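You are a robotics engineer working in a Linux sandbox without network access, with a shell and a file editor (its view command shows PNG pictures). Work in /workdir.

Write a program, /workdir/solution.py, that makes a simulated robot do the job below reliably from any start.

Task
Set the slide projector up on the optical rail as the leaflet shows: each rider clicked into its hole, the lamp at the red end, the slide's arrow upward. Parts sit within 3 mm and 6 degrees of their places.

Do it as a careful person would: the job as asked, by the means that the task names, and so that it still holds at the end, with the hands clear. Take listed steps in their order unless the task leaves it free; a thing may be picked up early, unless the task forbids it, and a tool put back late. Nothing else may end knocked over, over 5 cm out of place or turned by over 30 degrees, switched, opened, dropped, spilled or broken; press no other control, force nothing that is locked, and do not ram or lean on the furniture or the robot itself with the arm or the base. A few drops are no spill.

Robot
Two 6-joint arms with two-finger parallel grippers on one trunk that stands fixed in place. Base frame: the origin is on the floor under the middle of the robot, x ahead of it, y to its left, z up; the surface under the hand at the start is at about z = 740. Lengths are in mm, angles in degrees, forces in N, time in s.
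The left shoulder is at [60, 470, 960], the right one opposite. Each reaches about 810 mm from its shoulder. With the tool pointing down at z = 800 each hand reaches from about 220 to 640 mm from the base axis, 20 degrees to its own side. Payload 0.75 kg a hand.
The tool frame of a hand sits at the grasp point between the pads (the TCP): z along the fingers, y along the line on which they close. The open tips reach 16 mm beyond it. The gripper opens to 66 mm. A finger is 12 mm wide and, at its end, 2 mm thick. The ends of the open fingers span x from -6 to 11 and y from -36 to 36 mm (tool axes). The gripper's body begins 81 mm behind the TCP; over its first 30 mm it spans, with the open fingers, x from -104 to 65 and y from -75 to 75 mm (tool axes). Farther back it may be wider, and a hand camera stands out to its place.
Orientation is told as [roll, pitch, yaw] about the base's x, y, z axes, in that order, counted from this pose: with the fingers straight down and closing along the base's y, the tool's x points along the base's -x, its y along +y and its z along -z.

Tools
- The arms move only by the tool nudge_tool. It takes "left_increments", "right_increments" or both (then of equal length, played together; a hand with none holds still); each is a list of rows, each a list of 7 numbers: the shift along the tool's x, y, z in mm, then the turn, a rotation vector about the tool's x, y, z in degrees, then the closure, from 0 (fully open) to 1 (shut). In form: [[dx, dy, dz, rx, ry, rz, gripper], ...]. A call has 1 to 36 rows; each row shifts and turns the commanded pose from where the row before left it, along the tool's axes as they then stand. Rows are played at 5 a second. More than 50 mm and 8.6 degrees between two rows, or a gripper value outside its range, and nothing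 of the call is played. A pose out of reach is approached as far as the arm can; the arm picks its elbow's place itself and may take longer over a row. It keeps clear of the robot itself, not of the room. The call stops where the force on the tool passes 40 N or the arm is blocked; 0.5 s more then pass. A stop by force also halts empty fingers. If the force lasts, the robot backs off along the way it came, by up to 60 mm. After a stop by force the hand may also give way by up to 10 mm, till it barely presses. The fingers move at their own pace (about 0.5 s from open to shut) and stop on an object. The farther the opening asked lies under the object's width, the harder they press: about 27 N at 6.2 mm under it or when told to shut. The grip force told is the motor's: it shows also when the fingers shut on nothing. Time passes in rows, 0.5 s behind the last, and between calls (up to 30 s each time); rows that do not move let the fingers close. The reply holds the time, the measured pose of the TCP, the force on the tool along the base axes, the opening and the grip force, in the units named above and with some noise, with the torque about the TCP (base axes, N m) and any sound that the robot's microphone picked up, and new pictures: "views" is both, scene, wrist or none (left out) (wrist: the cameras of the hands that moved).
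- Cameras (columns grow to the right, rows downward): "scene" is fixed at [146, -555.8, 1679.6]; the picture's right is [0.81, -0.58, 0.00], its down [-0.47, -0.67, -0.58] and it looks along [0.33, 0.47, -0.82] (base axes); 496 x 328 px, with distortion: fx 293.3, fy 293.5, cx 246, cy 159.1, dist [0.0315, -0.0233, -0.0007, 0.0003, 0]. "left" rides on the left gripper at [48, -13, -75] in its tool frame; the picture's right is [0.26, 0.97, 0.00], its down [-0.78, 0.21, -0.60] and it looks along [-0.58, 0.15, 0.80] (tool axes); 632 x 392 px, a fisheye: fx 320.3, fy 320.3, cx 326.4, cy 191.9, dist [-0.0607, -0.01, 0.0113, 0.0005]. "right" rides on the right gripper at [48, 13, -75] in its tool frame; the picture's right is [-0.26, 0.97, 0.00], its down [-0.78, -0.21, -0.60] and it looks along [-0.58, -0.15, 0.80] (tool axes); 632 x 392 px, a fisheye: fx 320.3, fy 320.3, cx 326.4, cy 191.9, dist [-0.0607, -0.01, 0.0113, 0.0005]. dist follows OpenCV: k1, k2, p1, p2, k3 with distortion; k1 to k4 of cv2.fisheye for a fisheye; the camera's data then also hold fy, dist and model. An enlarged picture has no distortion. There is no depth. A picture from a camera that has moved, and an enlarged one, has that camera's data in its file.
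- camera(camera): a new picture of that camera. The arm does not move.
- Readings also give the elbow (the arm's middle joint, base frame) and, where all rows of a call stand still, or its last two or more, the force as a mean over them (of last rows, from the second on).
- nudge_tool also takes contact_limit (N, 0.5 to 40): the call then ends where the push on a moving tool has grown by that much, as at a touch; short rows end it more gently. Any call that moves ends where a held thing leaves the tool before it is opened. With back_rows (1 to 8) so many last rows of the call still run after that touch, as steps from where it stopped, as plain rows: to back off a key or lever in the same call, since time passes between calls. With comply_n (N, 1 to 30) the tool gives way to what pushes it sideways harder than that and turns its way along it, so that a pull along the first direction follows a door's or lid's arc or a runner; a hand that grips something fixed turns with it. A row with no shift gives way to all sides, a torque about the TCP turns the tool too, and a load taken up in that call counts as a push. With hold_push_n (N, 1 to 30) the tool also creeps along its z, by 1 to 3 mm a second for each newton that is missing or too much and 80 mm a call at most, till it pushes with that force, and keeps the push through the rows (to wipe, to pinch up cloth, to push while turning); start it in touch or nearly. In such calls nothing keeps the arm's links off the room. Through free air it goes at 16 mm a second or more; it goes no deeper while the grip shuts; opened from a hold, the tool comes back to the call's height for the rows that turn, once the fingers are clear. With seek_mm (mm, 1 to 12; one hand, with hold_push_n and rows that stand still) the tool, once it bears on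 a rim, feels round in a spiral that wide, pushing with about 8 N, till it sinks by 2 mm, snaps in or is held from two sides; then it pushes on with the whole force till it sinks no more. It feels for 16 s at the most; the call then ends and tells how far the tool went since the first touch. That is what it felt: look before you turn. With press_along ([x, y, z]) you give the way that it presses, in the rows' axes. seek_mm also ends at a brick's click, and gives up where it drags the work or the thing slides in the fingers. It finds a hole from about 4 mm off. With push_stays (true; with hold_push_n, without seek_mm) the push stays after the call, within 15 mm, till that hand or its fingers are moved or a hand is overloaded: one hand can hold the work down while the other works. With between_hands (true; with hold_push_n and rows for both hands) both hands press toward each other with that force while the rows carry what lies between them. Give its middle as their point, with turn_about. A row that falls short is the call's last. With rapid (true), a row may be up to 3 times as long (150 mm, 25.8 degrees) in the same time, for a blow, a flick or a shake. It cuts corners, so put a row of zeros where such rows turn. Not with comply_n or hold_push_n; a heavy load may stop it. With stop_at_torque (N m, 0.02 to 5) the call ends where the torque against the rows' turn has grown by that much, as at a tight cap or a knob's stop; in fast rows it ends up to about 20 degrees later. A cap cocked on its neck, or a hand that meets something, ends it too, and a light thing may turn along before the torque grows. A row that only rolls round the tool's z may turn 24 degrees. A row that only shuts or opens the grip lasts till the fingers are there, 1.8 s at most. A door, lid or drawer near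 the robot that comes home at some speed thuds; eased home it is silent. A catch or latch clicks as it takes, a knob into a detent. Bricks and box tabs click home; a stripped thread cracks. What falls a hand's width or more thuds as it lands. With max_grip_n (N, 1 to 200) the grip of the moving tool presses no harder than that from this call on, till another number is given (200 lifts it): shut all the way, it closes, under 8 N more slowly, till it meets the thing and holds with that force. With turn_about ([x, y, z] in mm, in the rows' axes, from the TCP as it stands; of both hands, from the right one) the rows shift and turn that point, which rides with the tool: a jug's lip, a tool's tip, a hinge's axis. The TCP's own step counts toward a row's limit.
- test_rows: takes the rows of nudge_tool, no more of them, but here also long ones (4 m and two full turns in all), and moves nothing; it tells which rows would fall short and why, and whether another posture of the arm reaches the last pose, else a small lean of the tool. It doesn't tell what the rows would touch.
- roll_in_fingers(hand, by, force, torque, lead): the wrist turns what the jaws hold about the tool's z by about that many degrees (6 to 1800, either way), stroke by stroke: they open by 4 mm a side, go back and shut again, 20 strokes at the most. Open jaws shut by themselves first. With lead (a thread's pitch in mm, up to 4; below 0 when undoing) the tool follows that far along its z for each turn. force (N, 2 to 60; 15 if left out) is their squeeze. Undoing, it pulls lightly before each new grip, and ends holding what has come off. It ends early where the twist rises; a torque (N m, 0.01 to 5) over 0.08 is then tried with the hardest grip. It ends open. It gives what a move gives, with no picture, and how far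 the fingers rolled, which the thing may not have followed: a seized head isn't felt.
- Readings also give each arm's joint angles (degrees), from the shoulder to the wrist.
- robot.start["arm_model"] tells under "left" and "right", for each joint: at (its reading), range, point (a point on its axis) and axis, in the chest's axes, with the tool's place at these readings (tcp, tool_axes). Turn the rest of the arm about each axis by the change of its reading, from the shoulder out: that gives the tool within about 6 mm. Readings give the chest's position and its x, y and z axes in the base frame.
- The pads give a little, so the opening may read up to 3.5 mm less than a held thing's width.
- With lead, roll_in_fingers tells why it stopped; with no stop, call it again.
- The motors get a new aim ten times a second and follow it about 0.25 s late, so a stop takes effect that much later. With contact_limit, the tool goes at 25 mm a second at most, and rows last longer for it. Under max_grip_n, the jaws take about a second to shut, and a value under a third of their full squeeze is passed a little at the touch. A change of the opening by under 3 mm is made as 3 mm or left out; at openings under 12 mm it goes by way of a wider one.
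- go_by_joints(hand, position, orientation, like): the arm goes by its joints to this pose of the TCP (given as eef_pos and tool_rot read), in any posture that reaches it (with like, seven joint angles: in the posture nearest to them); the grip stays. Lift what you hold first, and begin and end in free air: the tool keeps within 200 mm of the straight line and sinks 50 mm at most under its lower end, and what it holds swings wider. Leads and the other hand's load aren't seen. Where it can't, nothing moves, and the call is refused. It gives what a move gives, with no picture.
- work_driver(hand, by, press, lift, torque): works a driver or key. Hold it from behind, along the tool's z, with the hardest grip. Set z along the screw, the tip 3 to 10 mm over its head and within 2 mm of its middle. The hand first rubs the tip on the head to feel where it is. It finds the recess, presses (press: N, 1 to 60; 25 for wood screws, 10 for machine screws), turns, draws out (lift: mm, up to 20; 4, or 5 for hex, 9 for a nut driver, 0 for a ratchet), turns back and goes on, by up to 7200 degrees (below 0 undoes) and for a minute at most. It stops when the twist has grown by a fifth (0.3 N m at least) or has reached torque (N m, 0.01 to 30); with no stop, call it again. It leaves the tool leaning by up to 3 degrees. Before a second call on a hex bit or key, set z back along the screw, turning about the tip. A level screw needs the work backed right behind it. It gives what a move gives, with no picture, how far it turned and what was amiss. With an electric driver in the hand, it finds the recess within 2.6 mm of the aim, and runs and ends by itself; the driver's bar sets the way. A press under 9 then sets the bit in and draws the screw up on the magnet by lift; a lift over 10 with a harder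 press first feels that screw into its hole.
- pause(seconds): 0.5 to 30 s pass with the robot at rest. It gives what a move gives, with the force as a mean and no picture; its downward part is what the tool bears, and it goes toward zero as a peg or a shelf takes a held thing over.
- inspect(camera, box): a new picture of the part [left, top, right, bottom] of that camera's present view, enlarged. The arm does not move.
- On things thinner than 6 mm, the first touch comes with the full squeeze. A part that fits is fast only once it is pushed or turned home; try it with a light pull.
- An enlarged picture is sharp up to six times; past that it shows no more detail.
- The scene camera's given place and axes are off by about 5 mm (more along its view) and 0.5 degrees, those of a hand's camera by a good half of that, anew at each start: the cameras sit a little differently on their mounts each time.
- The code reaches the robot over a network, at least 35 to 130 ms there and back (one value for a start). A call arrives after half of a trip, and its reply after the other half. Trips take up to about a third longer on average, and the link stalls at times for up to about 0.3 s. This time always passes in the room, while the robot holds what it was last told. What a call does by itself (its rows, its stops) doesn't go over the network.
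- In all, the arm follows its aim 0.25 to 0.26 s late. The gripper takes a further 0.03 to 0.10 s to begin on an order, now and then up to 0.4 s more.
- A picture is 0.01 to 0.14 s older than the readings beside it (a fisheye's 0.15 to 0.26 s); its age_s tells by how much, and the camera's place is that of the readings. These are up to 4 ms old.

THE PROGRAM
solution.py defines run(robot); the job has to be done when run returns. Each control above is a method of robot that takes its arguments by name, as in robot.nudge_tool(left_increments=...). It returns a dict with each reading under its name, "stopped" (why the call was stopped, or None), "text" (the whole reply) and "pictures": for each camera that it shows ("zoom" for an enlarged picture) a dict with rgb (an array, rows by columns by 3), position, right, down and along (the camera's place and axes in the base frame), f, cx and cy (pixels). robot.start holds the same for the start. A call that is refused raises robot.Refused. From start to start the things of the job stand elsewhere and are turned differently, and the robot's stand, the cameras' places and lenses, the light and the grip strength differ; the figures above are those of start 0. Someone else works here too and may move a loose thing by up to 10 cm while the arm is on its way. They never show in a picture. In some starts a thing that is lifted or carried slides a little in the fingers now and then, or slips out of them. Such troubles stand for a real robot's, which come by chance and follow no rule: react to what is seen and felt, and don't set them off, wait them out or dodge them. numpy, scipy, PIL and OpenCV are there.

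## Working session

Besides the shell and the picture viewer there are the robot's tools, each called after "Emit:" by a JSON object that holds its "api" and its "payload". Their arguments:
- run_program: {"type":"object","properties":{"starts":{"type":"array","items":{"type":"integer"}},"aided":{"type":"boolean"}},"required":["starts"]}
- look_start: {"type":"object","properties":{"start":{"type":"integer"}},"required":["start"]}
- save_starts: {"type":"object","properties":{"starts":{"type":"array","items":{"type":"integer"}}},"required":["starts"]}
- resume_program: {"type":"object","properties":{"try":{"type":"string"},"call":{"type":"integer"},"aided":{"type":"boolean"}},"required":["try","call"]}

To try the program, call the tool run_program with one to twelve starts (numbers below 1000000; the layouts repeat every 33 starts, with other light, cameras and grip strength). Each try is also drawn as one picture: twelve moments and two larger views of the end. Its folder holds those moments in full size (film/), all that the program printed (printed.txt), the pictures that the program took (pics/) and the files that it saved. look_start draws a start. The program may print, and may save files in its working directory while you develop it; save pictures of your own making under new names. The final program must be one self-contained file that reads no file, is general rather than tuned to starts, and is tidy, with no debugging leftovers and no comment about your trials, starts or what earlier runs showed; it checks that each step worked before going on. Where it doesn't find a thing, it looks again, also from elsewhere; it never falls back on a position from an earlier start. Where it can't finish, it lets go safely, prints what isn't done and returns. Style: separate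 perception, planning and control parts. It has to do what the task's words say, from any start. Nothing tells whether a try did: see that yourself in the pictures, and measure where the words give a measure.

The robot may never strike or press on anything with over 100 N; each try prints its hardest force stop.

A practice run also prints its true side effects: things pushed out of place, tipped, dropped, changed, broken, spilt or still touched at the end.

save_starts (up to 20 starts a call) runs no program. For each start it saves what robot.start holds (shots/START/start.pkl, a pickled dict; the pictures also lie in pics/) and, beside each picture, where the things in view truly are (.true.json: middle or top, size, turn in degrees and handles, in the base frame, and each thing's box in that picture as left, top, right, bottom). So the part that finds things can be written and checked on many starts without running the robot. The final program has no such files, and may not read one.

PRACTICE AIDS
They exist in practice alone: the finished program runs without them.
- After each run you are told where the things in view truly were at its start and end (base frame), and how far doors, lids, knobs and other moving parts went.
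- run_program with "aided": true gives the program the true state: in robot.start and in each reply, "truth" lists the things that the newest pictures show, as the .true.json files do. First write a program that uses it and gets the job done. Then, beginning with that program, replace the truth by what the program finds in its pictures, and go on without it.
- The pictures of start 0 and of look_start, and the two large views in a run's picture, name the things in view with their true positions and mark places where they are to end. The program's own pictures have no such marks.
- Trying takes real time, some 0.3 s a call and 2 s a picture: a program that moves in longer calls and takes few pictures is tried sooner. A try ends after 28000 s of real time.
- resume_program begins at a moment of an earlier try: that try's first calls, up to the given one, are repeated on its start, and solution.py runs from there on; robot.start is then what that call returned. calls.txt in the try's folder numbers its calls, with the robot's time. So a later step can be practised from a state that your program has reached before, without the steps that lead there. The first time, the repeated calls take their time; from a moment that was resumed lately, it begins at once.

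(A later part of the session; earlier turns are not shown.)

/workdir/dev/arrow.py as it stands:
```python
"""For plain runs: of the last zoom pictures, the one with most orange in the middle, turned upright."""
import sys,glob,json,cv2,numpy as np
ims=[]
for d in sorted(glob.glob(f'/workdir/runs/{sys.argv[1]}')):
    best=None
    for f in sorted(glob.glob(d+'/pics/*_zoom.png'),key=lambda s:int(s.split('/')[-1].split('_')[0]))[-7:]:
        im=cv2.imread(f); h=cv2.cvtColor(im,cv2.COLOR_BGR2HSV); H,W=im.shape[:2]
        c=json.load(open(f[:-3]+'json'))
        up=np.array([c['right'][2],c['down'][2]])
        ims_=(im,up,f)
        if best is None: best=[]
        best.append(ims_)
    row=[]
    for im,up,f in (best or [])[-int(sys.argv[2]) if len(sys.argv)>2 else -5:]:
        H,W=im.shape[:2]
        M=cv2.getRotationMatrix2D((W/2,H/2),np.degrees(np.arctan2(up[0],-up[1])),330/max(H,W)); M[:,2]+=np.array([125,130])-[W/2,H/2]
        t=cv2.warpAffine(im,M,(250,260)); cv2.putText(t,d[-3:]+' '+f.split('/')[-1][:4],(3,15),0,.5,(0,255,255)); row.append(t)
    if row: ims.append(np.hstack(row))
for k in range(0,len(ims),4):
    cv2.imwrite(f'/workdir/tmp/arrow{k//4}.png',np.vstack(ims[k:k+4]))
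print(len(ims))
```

```bash
cd /workdir; python3 dev/arrow.py '048*'; cp -r runs/048_start306 keep/; cp -r runs/048_start307 runs/048_start308 runs/048_start315 keep/; ls runs/048_start306; du -sh keep; df -h . | tail -1
```

```text
12
calls.txt
film
film.png
pics
printed.txt
solution.py
659M	keep
/dev/vda        252G  6.0G   76G   8% /
```

View /workdir/tmp/arrow0.png

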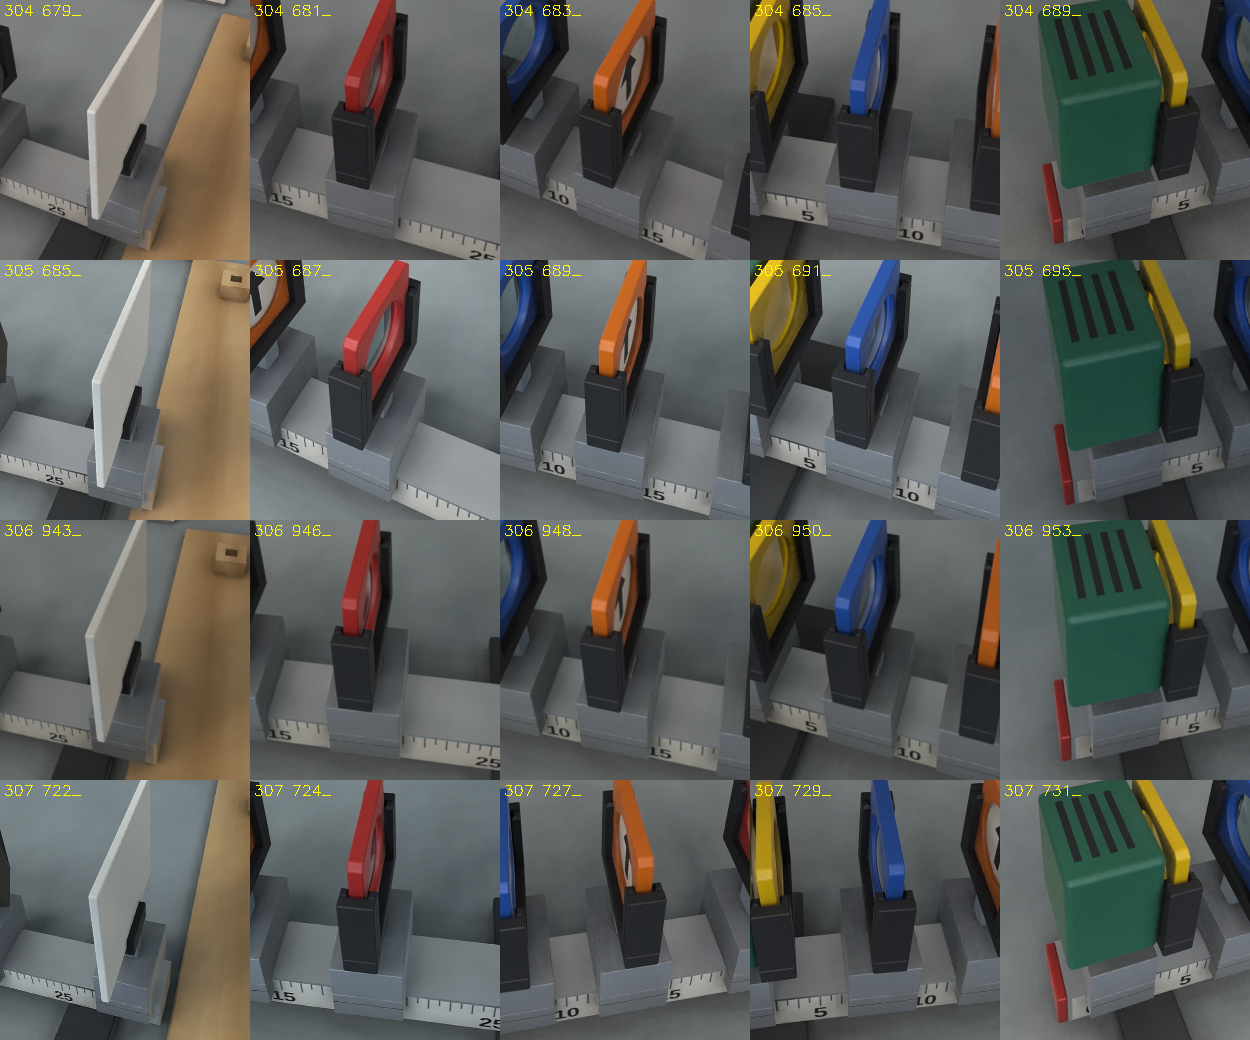

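View /workdir/tmp/arrow1.png

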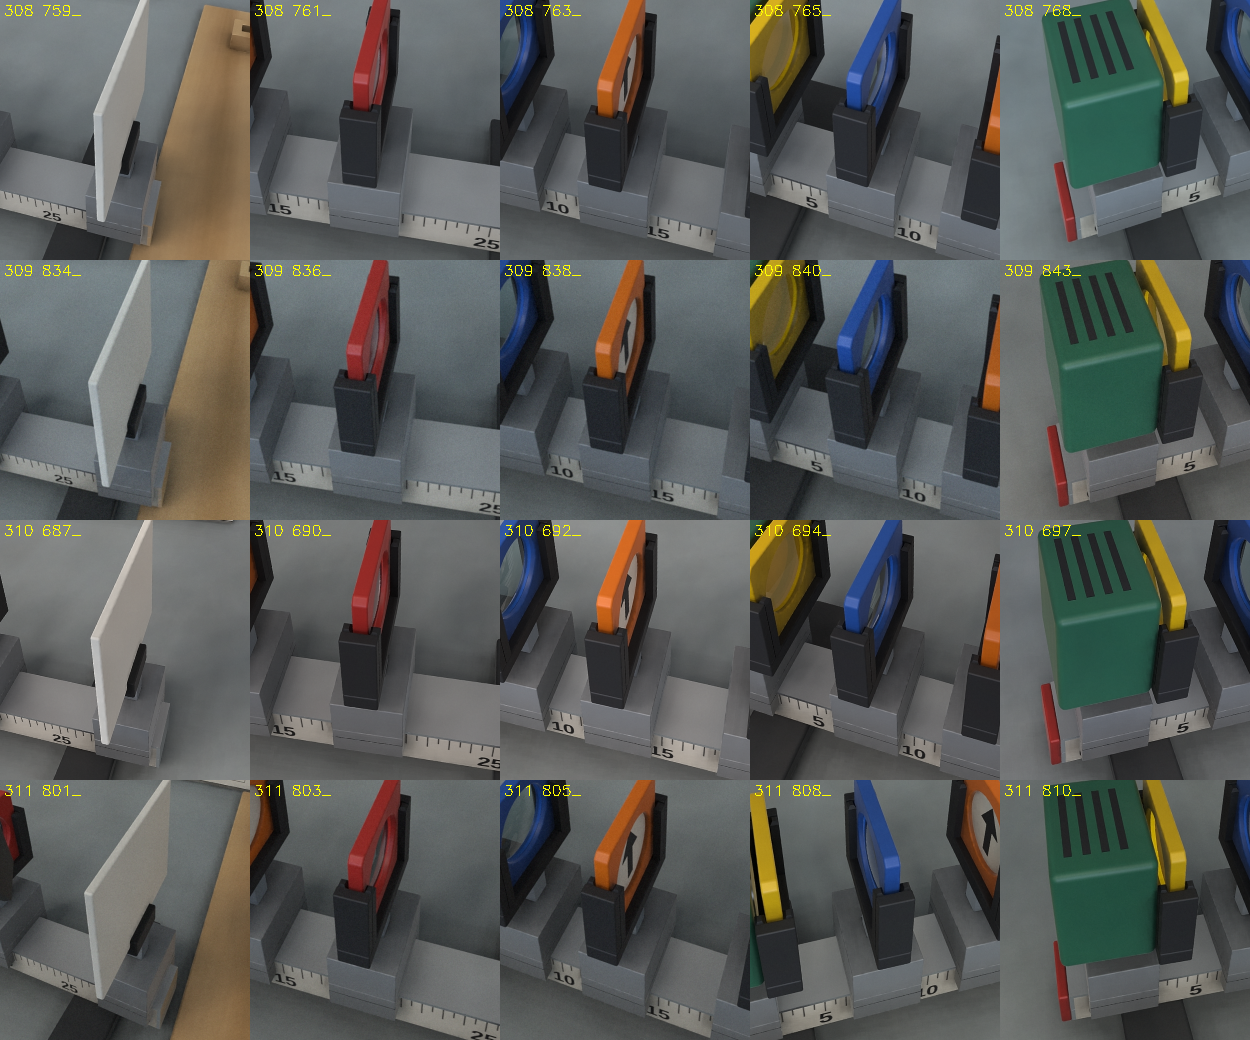

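View /workdir/tmp/arrow2.png

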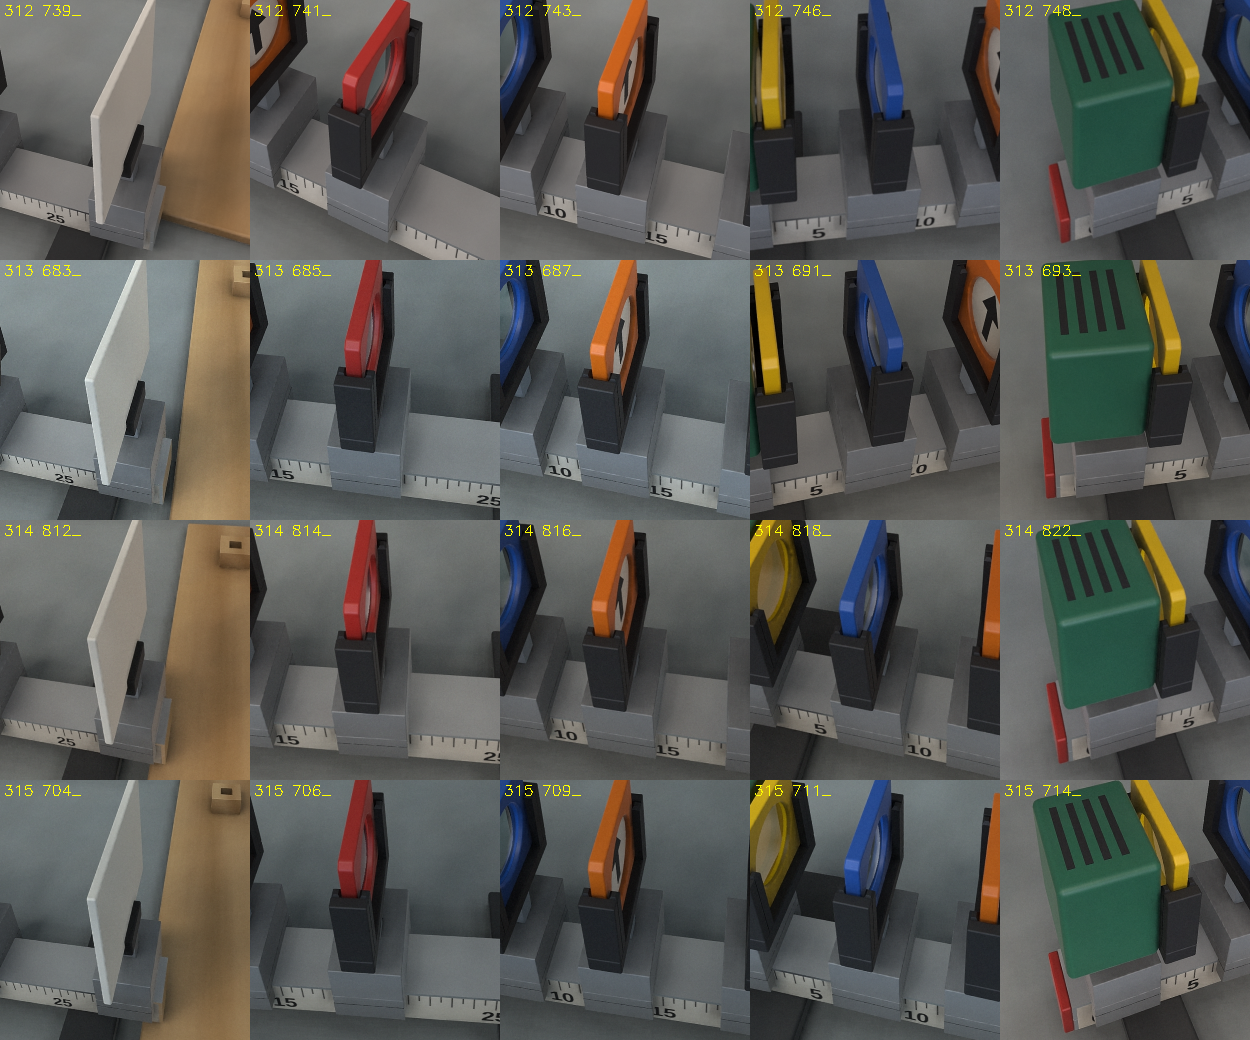

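```bash
cd /workdir; head -5 runs/048_start306/calls.txt | cut -c1-250; for s in runs/048_start3*; do echo $s $(grep -c -i "snap" $s/calls.txt) $(grep -c -i "left the tool" $s/calls.txt) $(grep -c -i thud $s/calls.txt); done; cat dev/pics.py; ls runs/048_start306/pics | grep png | awk -F_ '$1>400 && $1<800' | tr '\n' ' '
```

```text
1 1.2 s go_by_joints
2 1.9 s go_by_joints
3 4.7 s nudge_tool
4 7.0 s nudge_tool
5 7.1 s camera
runs/048_start304 0 0 0
runs/048_start305 0 0 0
runs/048_start306 0 0 0
runs/048_start307 0 0 0
runs/048_start308 0 0 0
runs/048_start309 0 0 0
runs/048_start310 0 0 0
runs/048_start311 0 0 0
runs/048_start312 0 0 0
runs/048_start313 0 0 0
runs/048_start314 0 0 0
runs/048_start315 0 0 0
import glob,json,cv2,numpy as np,sys
d=sys.argv[1]; out=[]
for n in sys.argv[2:]:
    im=cv2.imread(glob.glob(f'{d}/pics/{int(n):03d}_*.png')[0]);H,W=im.shape[:2]
    M=cv2.getRotationMatrix2D((W/2,H/2),0,(380 if W>1.3*H else 330)/max(H,W)); M[:,2]+=np.array([165,165])-[W/2,H/2]
    t=cv2.warpAffine(im,M,(330,330)); cv2.putText(t,str(n),(3,15),0,.5,(0,255,255)); out.append(t)
C=4; out+=[out[0]*0]*(-len(out)%C)
cv2.imwrite('/workdir/tmp/a.png',np.vstack([np.hstack(out[i:i+C]) for i in range(0,len(out),C)]))
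404_zoom.png 416_zoom.png 418_left.png 420_zoom.png 427_zoom.png 435_zoom.png 438_zoom.png 448_zoom.png 450_left.png 452_zoom.png 460_zoom.png 469_zoom.png 476_zoom.png 486_zoom.png 489_right.png 491_zoom.png 502_zoom.png 509_zoom.png 513_zoom.png 524_zoom.png 526_right.png 528_zoom.png 530_zoom.png 536_zoom.png 538_zoom.png 541_right.png 544_zoom.png 547_right.png 549_zoom.png 555_zoom.png 563_zoom.png 565_zoom.png 573_zoom.png 581_zoom.png 585_zoom.png 587_zoom.png 589_right.png 591_right.png 593_zoom.png 598_zoom.png 608_zoom.png 610_zoom.png 620_zoom.png 633_zoom.png 635_zoom.png 644_zoom.png 656_zoom.png 658_zoom.png 667_zoom.png 679_zoom.png 681_zoom.png 689_zoom.png 701_zoom.png 711_zoom.png 713_zoom.png 724_zoom.png 734_zoom.png 736_left.png 739_zoom.png 749_zoom.png 759_zoom.png 762_zoom.png 772_zoom.png 774_right.png 776_zoom.png 784_zoom.png 795_zoom.png 797_zoom.png 
```

```bash
cd /workdir; python3 dev/pics.py keep/048_start306 513 524 526 528 530 536 538 541 544 547 549 555 563 565 573 581 585 587 589 591; cp tmp/a.png tmp/b.png;  python3 dev/pics.py keep/048_start306 593 598 608 610 620 633 635 644 656 658 667 679 681 689 701 711 713 724 734 736
```

```text
(no output)
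```

View /workdir/tmp/b.png

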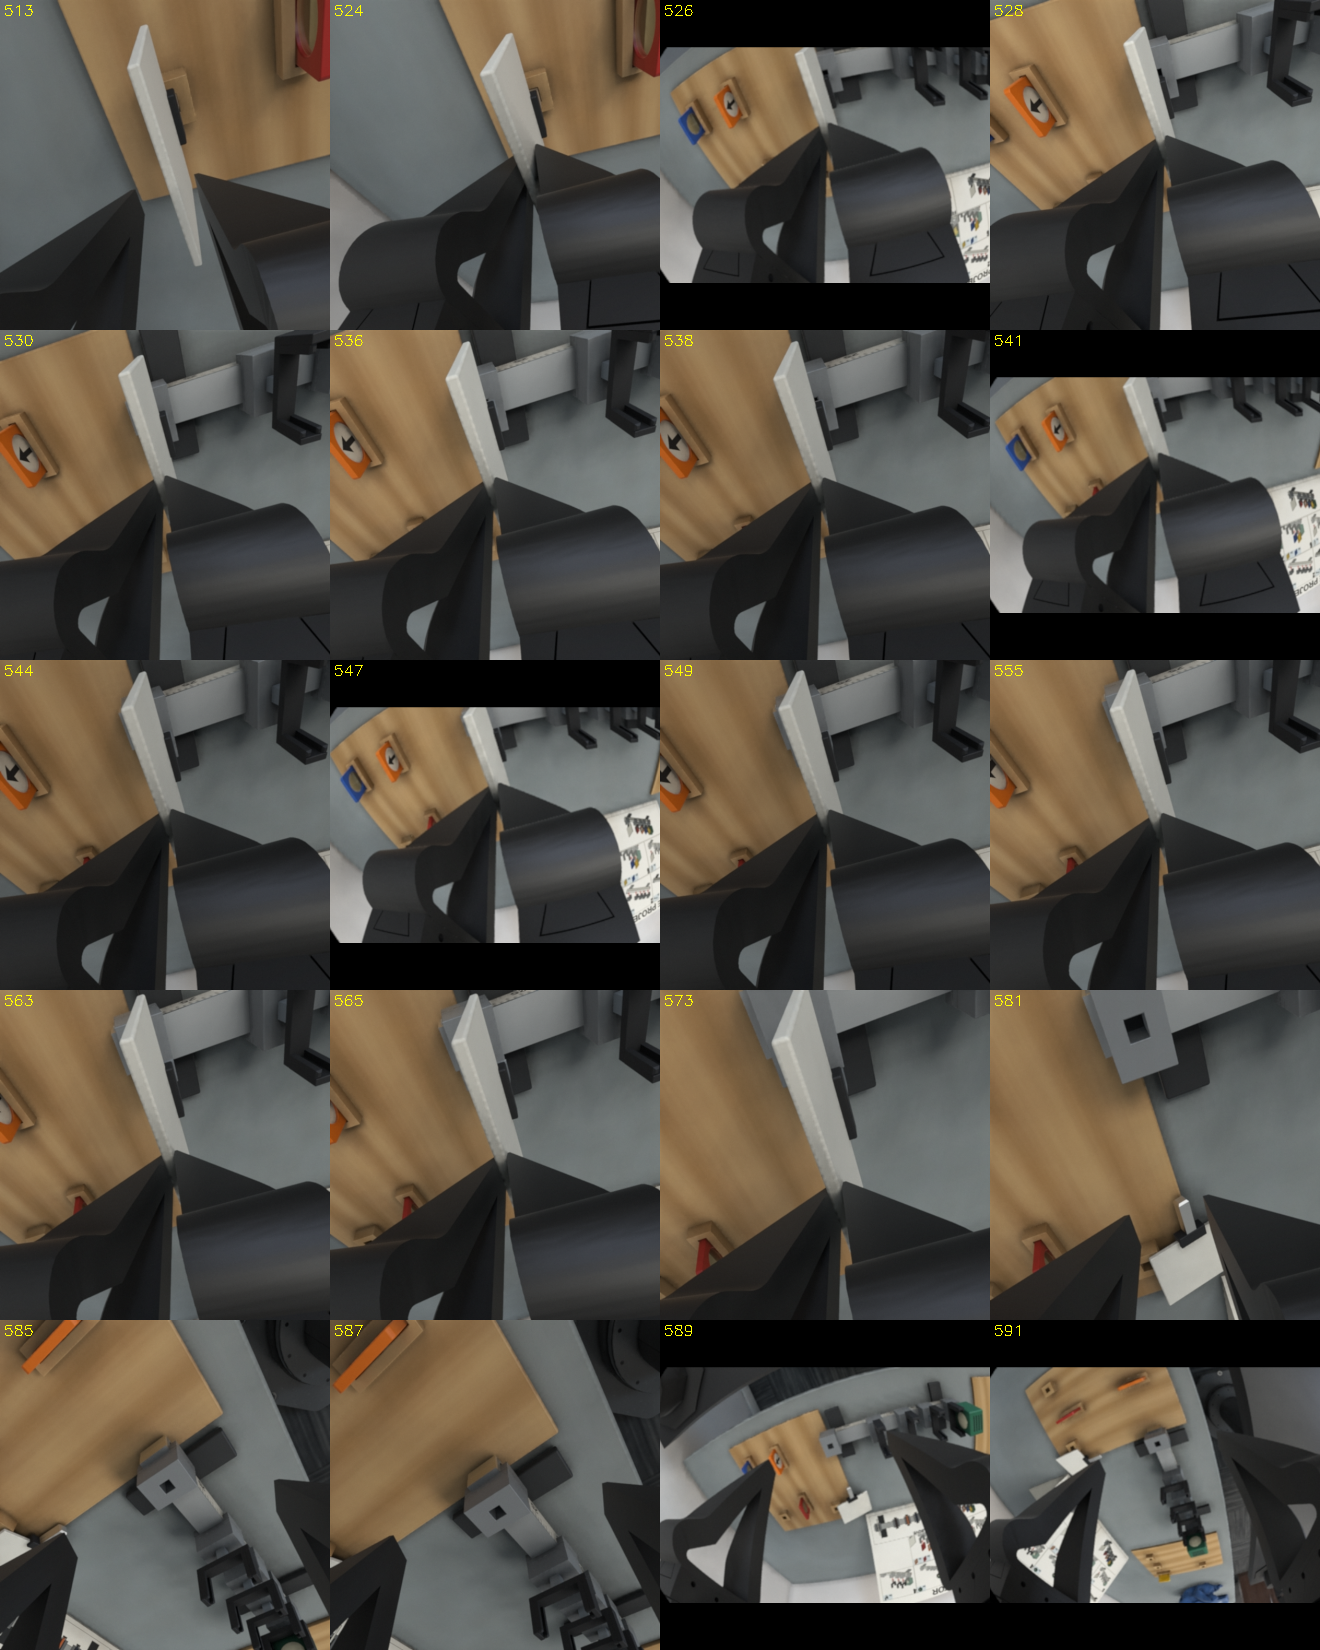

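View /workdir/tmp/a.png

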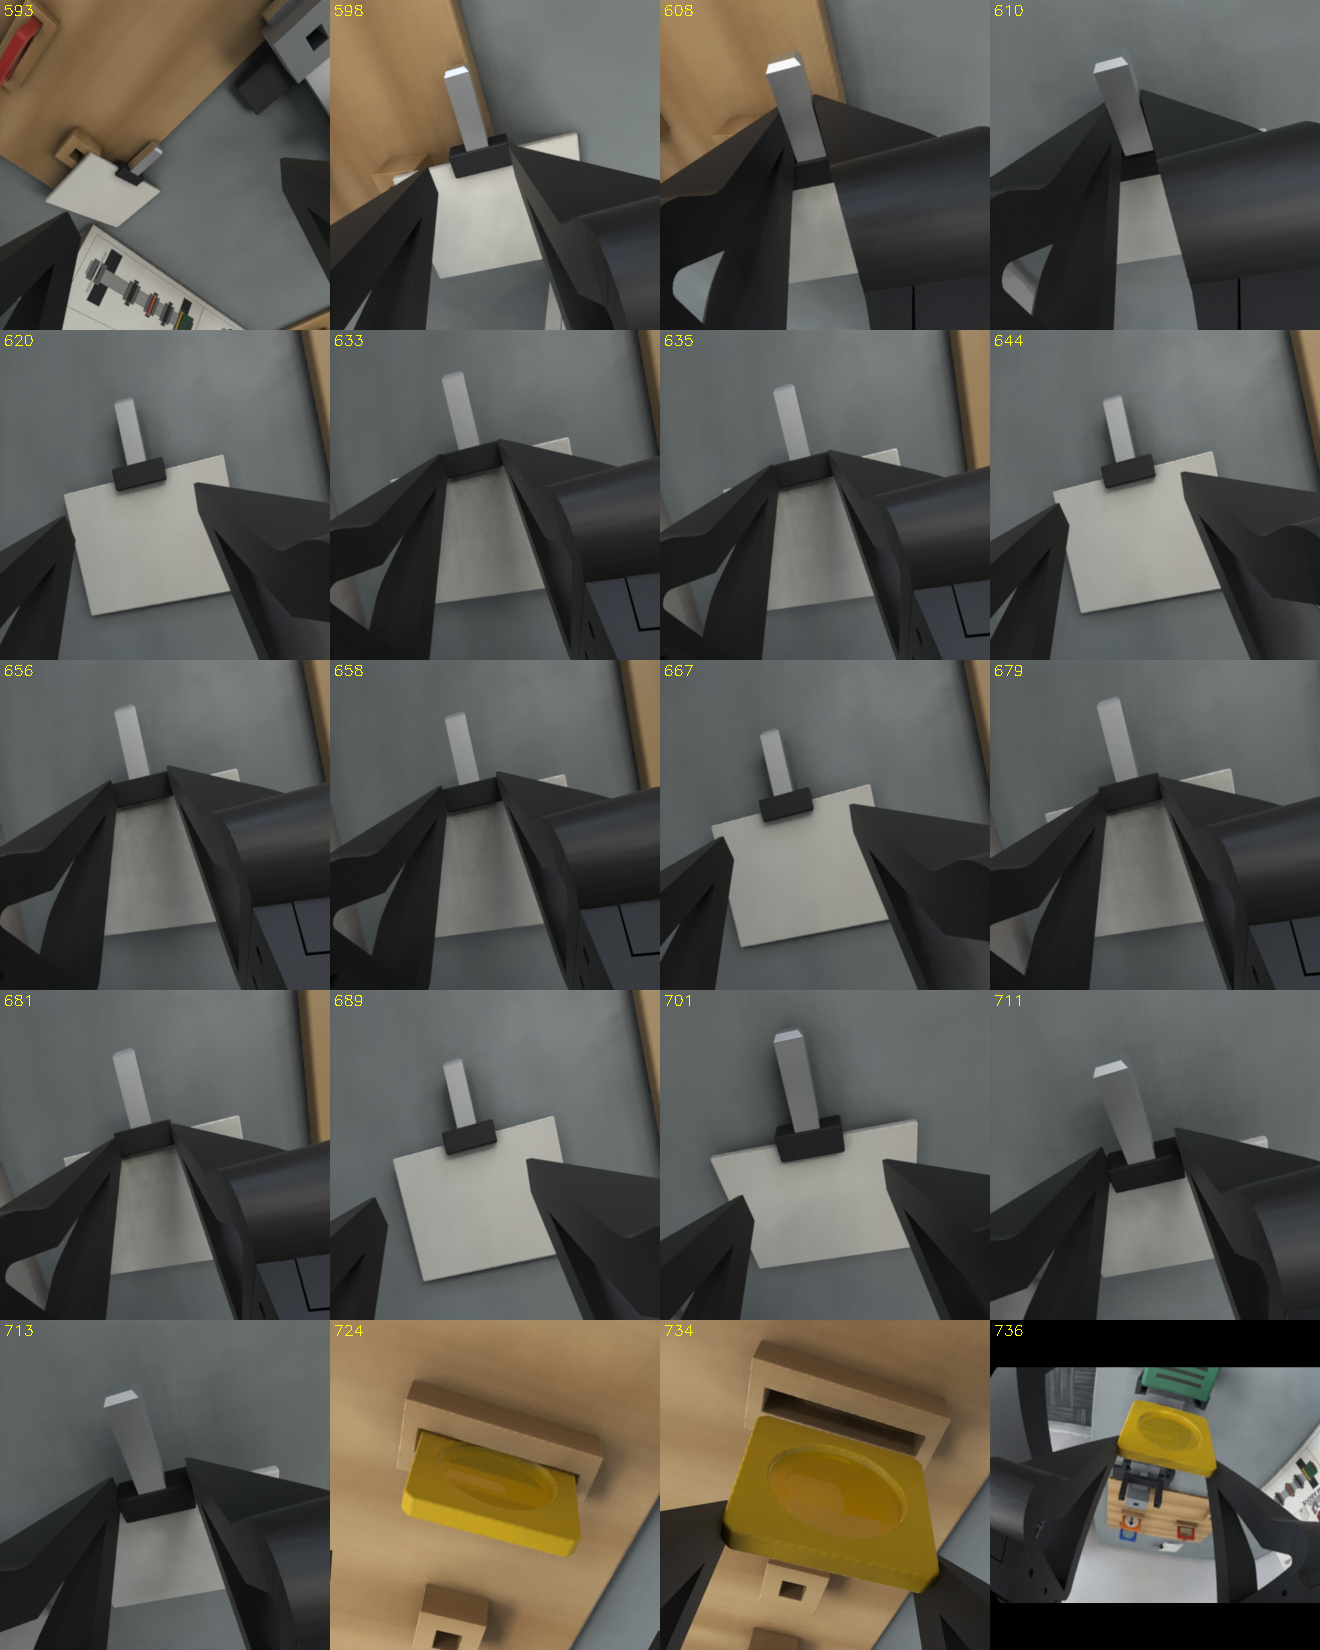

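```bash
cd /workdir; cat dev/rp.py; for d in runs/0[34]*; do n=$(ls $d/pics 2>/dev/null | wc -l); [ $n -gt 0 ] && echo -n "$d:$n:$(ls $d | grep -c log.pkl) "; done; ls keep; cat dev/hooks.py; cat dev/aided.py | head -80
```

```text
"""replay of hook logs"""
from replay import *
class Run:
    def __init__(s,pat):
        s.d=glob.glob(f'/workdir/runs/{pat}*')[0]; s.start,s.log=pickle.load(open(s.d+'/log.pkl','rb'))
        s.link=Link(Fake(s.start)); s.arms={h:Arm(s.link,h) for h in('left','right')}
        s.views={e[1]:e for e in s.log if e[0]=='view'}
        pics=[f for f in sorted(glob.glob(s.d+'/pics/*.png'),key=lambda f:int(f.split('/')[-1].split('_')[0])) if not f.split('/')[-1].startswith('000') and 'scene' not in f]
        s.pics=dict(zip(s.views,pics))
    def view(s,n):
        _,_,h,r,d,o,g=s.views[n]; a=s.arms[h]; s.link.readings=r; a.offsets=o; a.eye.grey=g
        return View(dict(d,rgb=cv2.imread(s.pics[n])[...,::-1]),a.eye)
    def matches(s,n):
        R=[]
        for e in s.log:
            if e[0]=='match' and e[1]==n:
                if isinstance(e[2],str): sh=next(k.shape for k in KINDS.values() if k.name==e[2])
                else: sh=Shape([]); sh.low,sh.high,sh.edges=e[2][0],e[2][1],e[2][2].astype(float)
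                O=[]
                for l,h,g in e[5]: o=Shape([]); o.low,o.high=l,h; O.append((o,g))
                R.append(types.SimpleNamespace(shape=sh,frame=e[3],spread=e[4],others=O,fit=e[6],support=e[7],name=e[2] if isinstance(e[2],str) else 'assembly'))
        return R
def overlay(v,items,k=1,box=None,gain=1):
    im=np.clip(v.rgb[...,::-1]*float(gain),0,255).astype(np.uint8); o=np.zeros(2)
    if box: im=im[box[1]:box[3],box[0]:box[2]]; o=np.array(box[:2])
    im=cv2.resize(im,None,fx=k,fy=k,interpolation=cv2.INTER_CUBIC); B=inverse(v.camera)
    for j,(sh,F,O) in enumerate(items):
        _,px,n,sp=visible_edges(v,sh,B@F,[(a,B@b) for a,b in O]); c=[(0,255,0),(0,0,255),(255,0,255),(0,255,255)][j%4]
        for p,t in zip(px-o,n[:,::-1]*[-1,1]*np.maximum(sp[:,None]*.15,.5)):
            a,b=((p-t+.5)*k-.5)*16,((p+t+.5)*k-.5)*16; cv2.line(im,tuple(map(int,a)),tuple(map(int,b)),c,1,cv2.LINE_AA,4)
    return im
np.set_printoptions(precision=2,suppress=True,linewidth=200)
import json
def plain_view(R,d,n,hand,opening):
    """a view of a plain run's picture, with the calibration of the logged run R of the same start"""
    a=R.arms[hand]; _,_,h,r,_,o,g=[e for e in R.views.values() if e[2]==hand][-1]; a.offsets=o; a.eye.grey=g
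    R.link.readings=R.start; nominal=inverse(a.read_pose)@camera_pose(R.start['pictures'][hand])
    f=glob.glob(f'/workdir/{d}/pics/{n:03d}_*.png')[0]
    c=json.load(open(f[:-3]+'json')); c['rgb']=cv2.imread(f)[...,::-1]
    P=camera_pose(c)@inverse(nominal)
    rr=dict(r); rr[hand+'_eef_pos']=P[:3,3]; rr[hand+'_tool_rot']=Rotation.from_matrix(P[:3,:3]@DOWN).as_euler('xyz',degrees=True); rr[hand+'_grip_width']=opening
    R.link.readings=rr; return View(c,a.eye)
runs/039_start290:288:1 runs/040_start292:262:0 runs/040_start293:304:0 runs/040_start294:276:0 runs/040_start295:298:0 runs/040_start296:276:0 runs/040_start297:268:0 runs/040_start298:268:0 runs/040_start299:334:0 runs/040_start300:284:0 runs/040_start301:282:0 runs/040_start302:312:0 runs/040_start303:274:0 runs/041_start299:328:1 runs/047_start292:296:1 runs/047_start302:294:1 runs/048_start304:262:0 runs/048_start305:260:0 runs/048_start306:350:0 runs/048_start307:274:0 runs/048_start308:278:0 runs/048_start309:308:0 runs/048_start310:268:0 runs/048_start311:286:0 runs/048_start312:280:0 runs/048_start313:262:0 runs/048_start314:304:0 runs/048_start315:264:0 040_start292
040_start295
040_start299
040_start302
047_start292
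047_start302
048_start306
048_start307
048_start308
048_start315
solution_040.py
solution_048.py


# ---- dev hooks ----
import pickle as _pk, time as _tm, traceback as _tb
np.set_printoptions(precision=1, suppress=True, linewidth=200)
_S = {'n': 0, 'calls': 0, 't0': _tm.time(), 'link': None, 'log': [], 'depth': 0}
def _p(*a): print('[%4d %4.0fs r%4.0f]' % (_S['calls'], _S['link'].readings['time_s'] if _S['link'] else 0, _tm.time() - _S['t0']), *a, flush=True, file=_S['f'])
def _wrap(cls, name, before=None, after=None):
    g = globals(); f = getattr(cls, name) if cls else g[name]
    def w(*a, **k):
        if before: before(*a, **k)
        r = f(*a, **k)
        if after: after(r, *a, **k)
        return r
    setattr(cls, name, w) if cls else g.__setitem__(name, w)
def _call(r, link, tool, **k):
    _S['calls'] += 1; _S['link'] = link
    if r.get('truth'): _S['truth'] = r['truth']
    for l in r['text'].split('\n'):
        if l.startswith('heard'): _p('   ', l[:100])
    if r.get('stopped'): _p('    STOP', str(r['stopped'])[:90], *[(h, r[h + '_joint angles'], r[h + '_eef_pos'], r[h + '_ft_force']) for h in ('left', 'right') if h + '_increments' in k])
    if _tm.time() - _S['t0'] > 4000 or link.readings['time_s'] > 2000 or _S.get('troubles', 0) > 14: raise SystemExit('WATCHDOG')
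_wrap(Link, 'call', after=_call)
def _view(r, v, data, eye):
    v.number = _S['calls']; v.items = []
    _S['log'].append(('view', v.number, eye.arm.name, {a: b for a, b in eye.arm.link.readings.items() if a.startswith(('left', 'right'))}, {a: b for a, b in data.items() if a != 'rgb'}, eye.arm.offsets.copy(), eye.grey))
_wrap(View, '__init__', after=_view)
def _name(shape): return next((k.name for k in (RAIL, RIDER, LAMP, HOLDER, SCREEN, FILTER, CONDENSER, SLIDE, OBJECTIVE) if k.shape is shape), 'assembly')
def _draw(v, shape, frame, others=()):
    B = inverse(v.camera); _, px, n, sp = visible_edges(v, shape, B @ frame, [(s, B @ f) for s, f in others])
    _S['log'].append(('draw', v.number, px.astype(np.float32), (n[:, ::-1] * [-1, 1] * np.maximum(sp[:, None] * .2, .5)).astype(np.float32)))
def _match(f, v, shape, frame, spread, others=()):
    k = next((k for k in (RAIL, RIDER, LAMP, HOLDER, SCREEN, FILTER, CONDENSER, SLIDE, OBJECTIVE) if k.shape is shape), None)
    _p('    match #%d %s sup %.2f n %d' % (v.number, _name(shape), f.support, f.count), 'col %.2f' % colour_share(v, k, f.frame, others) if k else '', step_between(frame, f.frame)); _draw(v, shape, f.frame, others)
    _S['log'].append(('match', v.number, k.name if k else (shape.low, shape.high, shape.edges.astype(np.float32)), frame, spread, [(s.low, s.high, g) for s, g in others], f.frame, f.support))
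_wrap(View, 'match', after=_match)
def _rec(r, v, kind, place, *a):
    _p('  recognise #%d %s %.2f' % (v.number, kind.name, r[0]), apply(r[1], kind.shape.middle), 'tilt %.0f' % angle_between(r[1][:3, 2], EZ)); _draw(v, kind.shape, r[1])
_wrap(None, 'recognise', after=_rec)
def _hold(h, F): T = F @ h.grasp; return '%s pinch %d slant %.0f q %s' % (h.arm.name, (h.part.kind.pinches + [h.pinch]).index(h.pinch), -np.sign(T[2, 0]) * angle_between(T[:3, 2], -EZ), np.rint(h.arm.links.solve(T)).astype(int))
def _plan(l, scene, part, arms, goals, held=None):
    if l.stop is None: return _p('plan', part.kind.name, 'no goals')
    _p('plan', part.kind.name, part.middle, 'held' if held else '', '%.1f' % l.cost, _hold(l.hold, part.frame), '->', l.stop.seat.name if l.stop.seat else l.stop.frame[:3, 3], '' if l.stop in goals else 'HALT', _hold(l.hold, l.stop.frame))
_wrap(None, 'plan_carry', after=_plan)
_wrap(RailPlanner, 'next_move', after=lambda m, p: _p('railplan', p.start, 'berth', p.berth(), *([] if m is None else ['to', m[1][-1][:2, 3], round(heading(m[1][-1][:3, 0])), _hold(m[0], m[1][0]), _hold(m[0], m[1][-1]), [b.middle for b in m[2]]])))
_wrap(Handler, 'grip', after=lambda r, h, hold: _p('  gripped %.1f' % hold.arm.opening, 'pad', apply(hold.grasp, PAD)))
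def _miss(h, goal): a = h.mover.hold.arm; return apply(a.pose, h.tip) - goal, 'F', np.array(a.reading('ft_force'))
_wrap(Fitter, 'offer', after=lambda r, h, goal, entry, slope: _p('  offer', 'IN' if h.height_over(goal) < entry - 2.5 else 'MISS', *_miss(h, goal), 'spot', r - goal))
_wrap(None, 'next_probe', after=lambda r, m: m and _p('  probe', r, np.array(m).tolist()))
_wrap(Fitter, 'press', before=lambda f, h: _p('press', h.part.seat.name, 'gap %.1f' % h.part.gap, _hold(h, h.part.frame)))
_wrap(Scout, 'check_column', after=lambda r, s, a, ps: _p('  audit', *[(p.kind.name, 'LOST' * p.lost, 'LEANS' * bool(p.leans)) for p in ps]))
_wrap(None, 'find_column', after=lambda r, v, s, seat: _p('  column', seat.station + 1, 'lean', np.degrees(r[0].frame[:3, 2] @ s.rail.frame[:3, :2]), 'sup %.2f' % r[0].support))
_wrap(Fitter, 'push_home', after=lambda r, h, goal: _p('  home', r, *_miss(h, goal)))
_wrap(Fitter, 'confirm', after=lambda r, h, arm, part: _p('SEATED', part.seat.name, 'gap %.1f' % part.gap, 'clicked' * part.clicked, 'lean', np.degrees(part.up @ h.scene.rail.frame[:3, :2])))
_wrap(Arm, 'inch', after=lambda r, a, pt, tg, *x, **k: _p('      inch z%.1f' % tg[2], apply(a.pose, pt) - tg, 'F', np.array(a.reading('ft_force'))))
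def _tr(r, a, frames, pace=45, rest=0):
    _S['log'].append(('travel', _S['calls'], a.name, a.aim.copy(), a.joints, a.joints_for(frames[-1]), a.joints_for(frames[-2]) if len(frames) > 1 else _S['q0'], a.closure))
    _p('      travel', a.pose[:3, 3] - frames[-1][:3, 3], '%.1f' % length(step_between(a.pose, frames[-1])[3:]))
_wrap(Arm, 'travel', before=lambda a, *x, **k: _S.__setitem__('q0', a.joints), after=_tr)
_wrap(Arm, 'set_fingers', after=lambda r, a, o: _p('      fingers %.0f -> %.1f' % (o, a.opening)))
def _ti(self, *a):
    Exception.__init__(self, *a); _S['troubles'] = _S.get('troubles', 0) + 1; _p('TROUBLE', *a)
Trouble.__init__ = _ti
_wrap(Scene, 'put', after=lambda r, s, part, frame, *a: _p('PUT', part.kind.name, apply(frame, part.kind.shape.middle), 'tilt %.0f' % angle_between(frame[:3, 2], EZ), *([part.seat.name, step_between(part.frame, frame), 'gap %.1f' % part.gap] if part.seat else [])))
_wrap(Arm, 'lean', after=lambda r, a, fs, pt, *x, **k: _p('      lean %.0f' % fs, *[w[:2] * fs for w in x if w[0]], apply(a.pose, pt), 'F', np.array(a.reading('ft_force'))))
def _surveyed(r, s):
    _p('surveyed', [a.offsets for a in s.arms], '%.1f' % s.calibration.table, 'lost', [p.kind.name for p in s.scene.parts if p.lost])
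    _pk.dump((vars(s.scene.ground), s.scene.rail.frame, [None if p.lost else p.frame for p in s.scene.parts], [(a.offsets, a.eye.grey) for a in s.arms]), open('scene.pkl', 'wb'))
_wrap(Scout, 'survey', after=_surveyed)
_persist = Builder.persist
def _per(self, step, *a):
    def st(*a):
        try: return step(*a)
        except (ValueError, LookupError, cv2.error): _p('ERROR', _tb.format_exc()); _S['troubles'] = _S.get('troubles', 0) + 2; raise
    return _persist(self, st, *a)
Builder.persist = _per
_run = run
def run(robot):
    _S['f'] = open('dbg.txt', 'w')
    try: _run(robot)
    except BaseException: print(_tb.format_exc()[-700:]); _p(_tb.format_exc())
    print('troubles', _S.get('troubles', 0), 'calls', _S['calls'])
    _S['f'].close()
    _pk.dump((robot.start, _S['log']), open('log.pkl', 'wb'))


# ---- aided hooks: truth log and fault injection ----
_LAY = {0: [425.0, -17.0, -151.0], 1: [422.0, 2.0, 164.0], 2: [486.0, -27.0, 82.0], 3: [476.0, -41.0, -86.0], 4: [428.0, -72.0, 12.0], 5: [425.0, 4.0, -91.0], 6: [551.0, -36.0, -100.0], 7: [504.0, -81.0, -69.0], 8: [478.0, -2.0, 162.0], 9: [465.0, -39.0, -88.0], 10: [573.0, 23.0, -92.0], 11: [480.0, -29.0, -92.0], 12: [440.0, -11.0, -178.0], 13: [433.0, -127.0, 141.0], 14: [416.0, -43.0, 139.0], 15: [534.0, 7.0, -171.0], 16: [500.0, 25.0, -91.0], 17: [428.0, -33.0, -89.0], 18: [427.0, -57.0, 146.0], 19: [413.0, -39.0, 84.0], 20: [500.0, 14.0, -80.0], 21: [525.0, 11.0, 13.0], 22: [455.0, -21.0, -95.0], 23: [539.0, 40.0, -132.0], 24: [537.0, 11.0, -84.0], 25: [471.0, 64.0, 160.0], 26: [487.0, 4.0, 51.0], 27: [472.0, 7.0, -92.0], 28: [470.0, -30.0, -96.0], 29: [474.0, -94.0, 173.0], 30: [428.0, 67.0, 1.0], 31: [516.0, 11.0, 180.0], 32: [496.0, -35.0, -93.0]}

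_NAMES = {'grey rider': [(x, 41) for x in HOLES], 'green lamp house': [(HOLES[0] + 1, 86)], 'black mount holder': [(x, 78) for x in HOLES[1:4]], 'white screen': [(HOLES[4], 96)],
          'yellow filter': [(HOLES[0] + 21, 107)], 'blue condenser lens': [(HOLES[1], 107)], 'orange arrow slide': [(HOLES[2], 107)], 'red projection lens': [(HOLES[3], 107)]}
def _state(cams=('scene',)):
    things = {}
    for cam in cams:
        for t in _S['link'].call('camera', camera=cam).get('truth') or []: things[t['name'], tuple(t['centre'])] = t
    rail = next((t for t in things.values() if t['name'] == 'optical rail'), None)
    if rail is None: return []
    riders = np.array([t['centre'][:2] for t in things.values() if t['name'] == 'grey rider' and 780 < t['centre'][2] < 784] + [rail['centre'][:2]]) - rail['centre'][:2]
    F = pose(turn(EZ * rail['yaw']), (*rail['centre'][:2], 740)); loc = riders @ F[:2, :2]
    F = F @ spin(z=np.degrees(loc[:, 0] @ loc[:, 1] / (loc[:, 0] @ loc[:, 0] + 3000)))
    out = []
    for t in things.values():
        p = apply(inverse(F), t['centre']) if 'centre' in t else None
        for i, (x, z) in enumerate(_NAMES.get(t['name'], [])):
            if length(p - (x, 0, z)) < 25: out.append((t['name'].split()[-1][:3] + str(int(np.argmin(abs(np.array(HOLES) - x))) + 1), p - (x, 0, z), t.get('tilt', 0), t.get('foot_top_z')))
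    return sorted(out, key=lambda e: e[0][3])
def _show(tag, st): _p('TRUE', tag, len(st), *['%s %s t%s' % (n, d, t) for n, d, t, f in st if length(d[:2]) > 1.6 or abs(d[2]) > .4 or t % 90])
_wrap(Fitter, 'confirm', after=lambda r, h, arm, part: _show(part.seat.name, _state()))
_fly = Mover.fly
def _fly2(self, arm, frame, opening):
    h = self.hold
    job = next((j for j in _S['inject'] if h and h.arm is arm and j[0] == h.part.kind.name), None)
    if job is None: return _fly(self, arm, frame, opening)
    _S['inject'].remove(job)
    load = apply(inverse(h.grasp), h.part.kind.shape.corners)
    frames = route(arm, Obstacles(self.scene, h.part), frame, np.vstack([gripper_skin(arm.opening), *load]))
    arm.travel(frames[:max(1, int(job[1] * len(frames)))])
    arm.set_fingers(min(66, h.width + 10)); arm.set_fingers(0); _S['troubles'] = _S.get('troubles', 0) - 1
    _p('INJECT', job, arm.pose[:3, 3], *[(t['centre'], t['tilt']) for t in arm.link.call('camera', camera='scene').get('truth') or [] if t['name'].split()[-1] == job[0].split()[-1]])
    raise Trouble('injected drop')
Mover.fly = _fly2
_check = Builder.check
def _check2(self):
    for job in [j for j in _S['inject'] if j[0] == 'tilt']:
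        _S['inject'].remove(job)
        part = next(p for p in self.scene.parts if p.kind.name == job[1])
        if part.seat:
            way, old = self.scene.rail.frame[:3, :3] @ [job[2], job[3], -1], Fitter.bear_down
            def shove(arm, point, most, spot):
                for f in (8, 14, 18, 22, 25):
                    if length((apply(arm.pose, point) - spot)[:2]) < 7: arm.lean(f, point, way)
                arm.lean(2, point)
            Fitter.bear_down = staticmethod(shove); _p('INJECT', job)
            try: self.fitter.press(plan_press(self.scene, part, self.arms))
            finally: Fitter.bear_down = staticmethod(old); part.presses = 0
    return _check(self)
Builder.check = _check2
_build = Builder.build
def _build2(self):
    link = _S['link'] = self.arms[0].link
    rail = next(t for t in link.robot.start['truth'] if t['name'] == 'optical rail')
    n = min(_LAY, key=lambda n: length(np.array(_LAY[n]) - [*rail['centre'][:2], rail['yaw']]))
    _S['inject'] = list(_INJECT.get(n, [])); _p('LAYOUT', n, _S['inject'])
    r = _build(self)
    self.withdraw()
    st = _state(); _show('END', st); print('END', len(st), *['%s %s t%s' % (n, d, t) for n, d, t, f in st if length(d[:2]) > 1.6 or abs(d[2]) > .4 or t % 90])
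    return r
Builder.build = _build2
```

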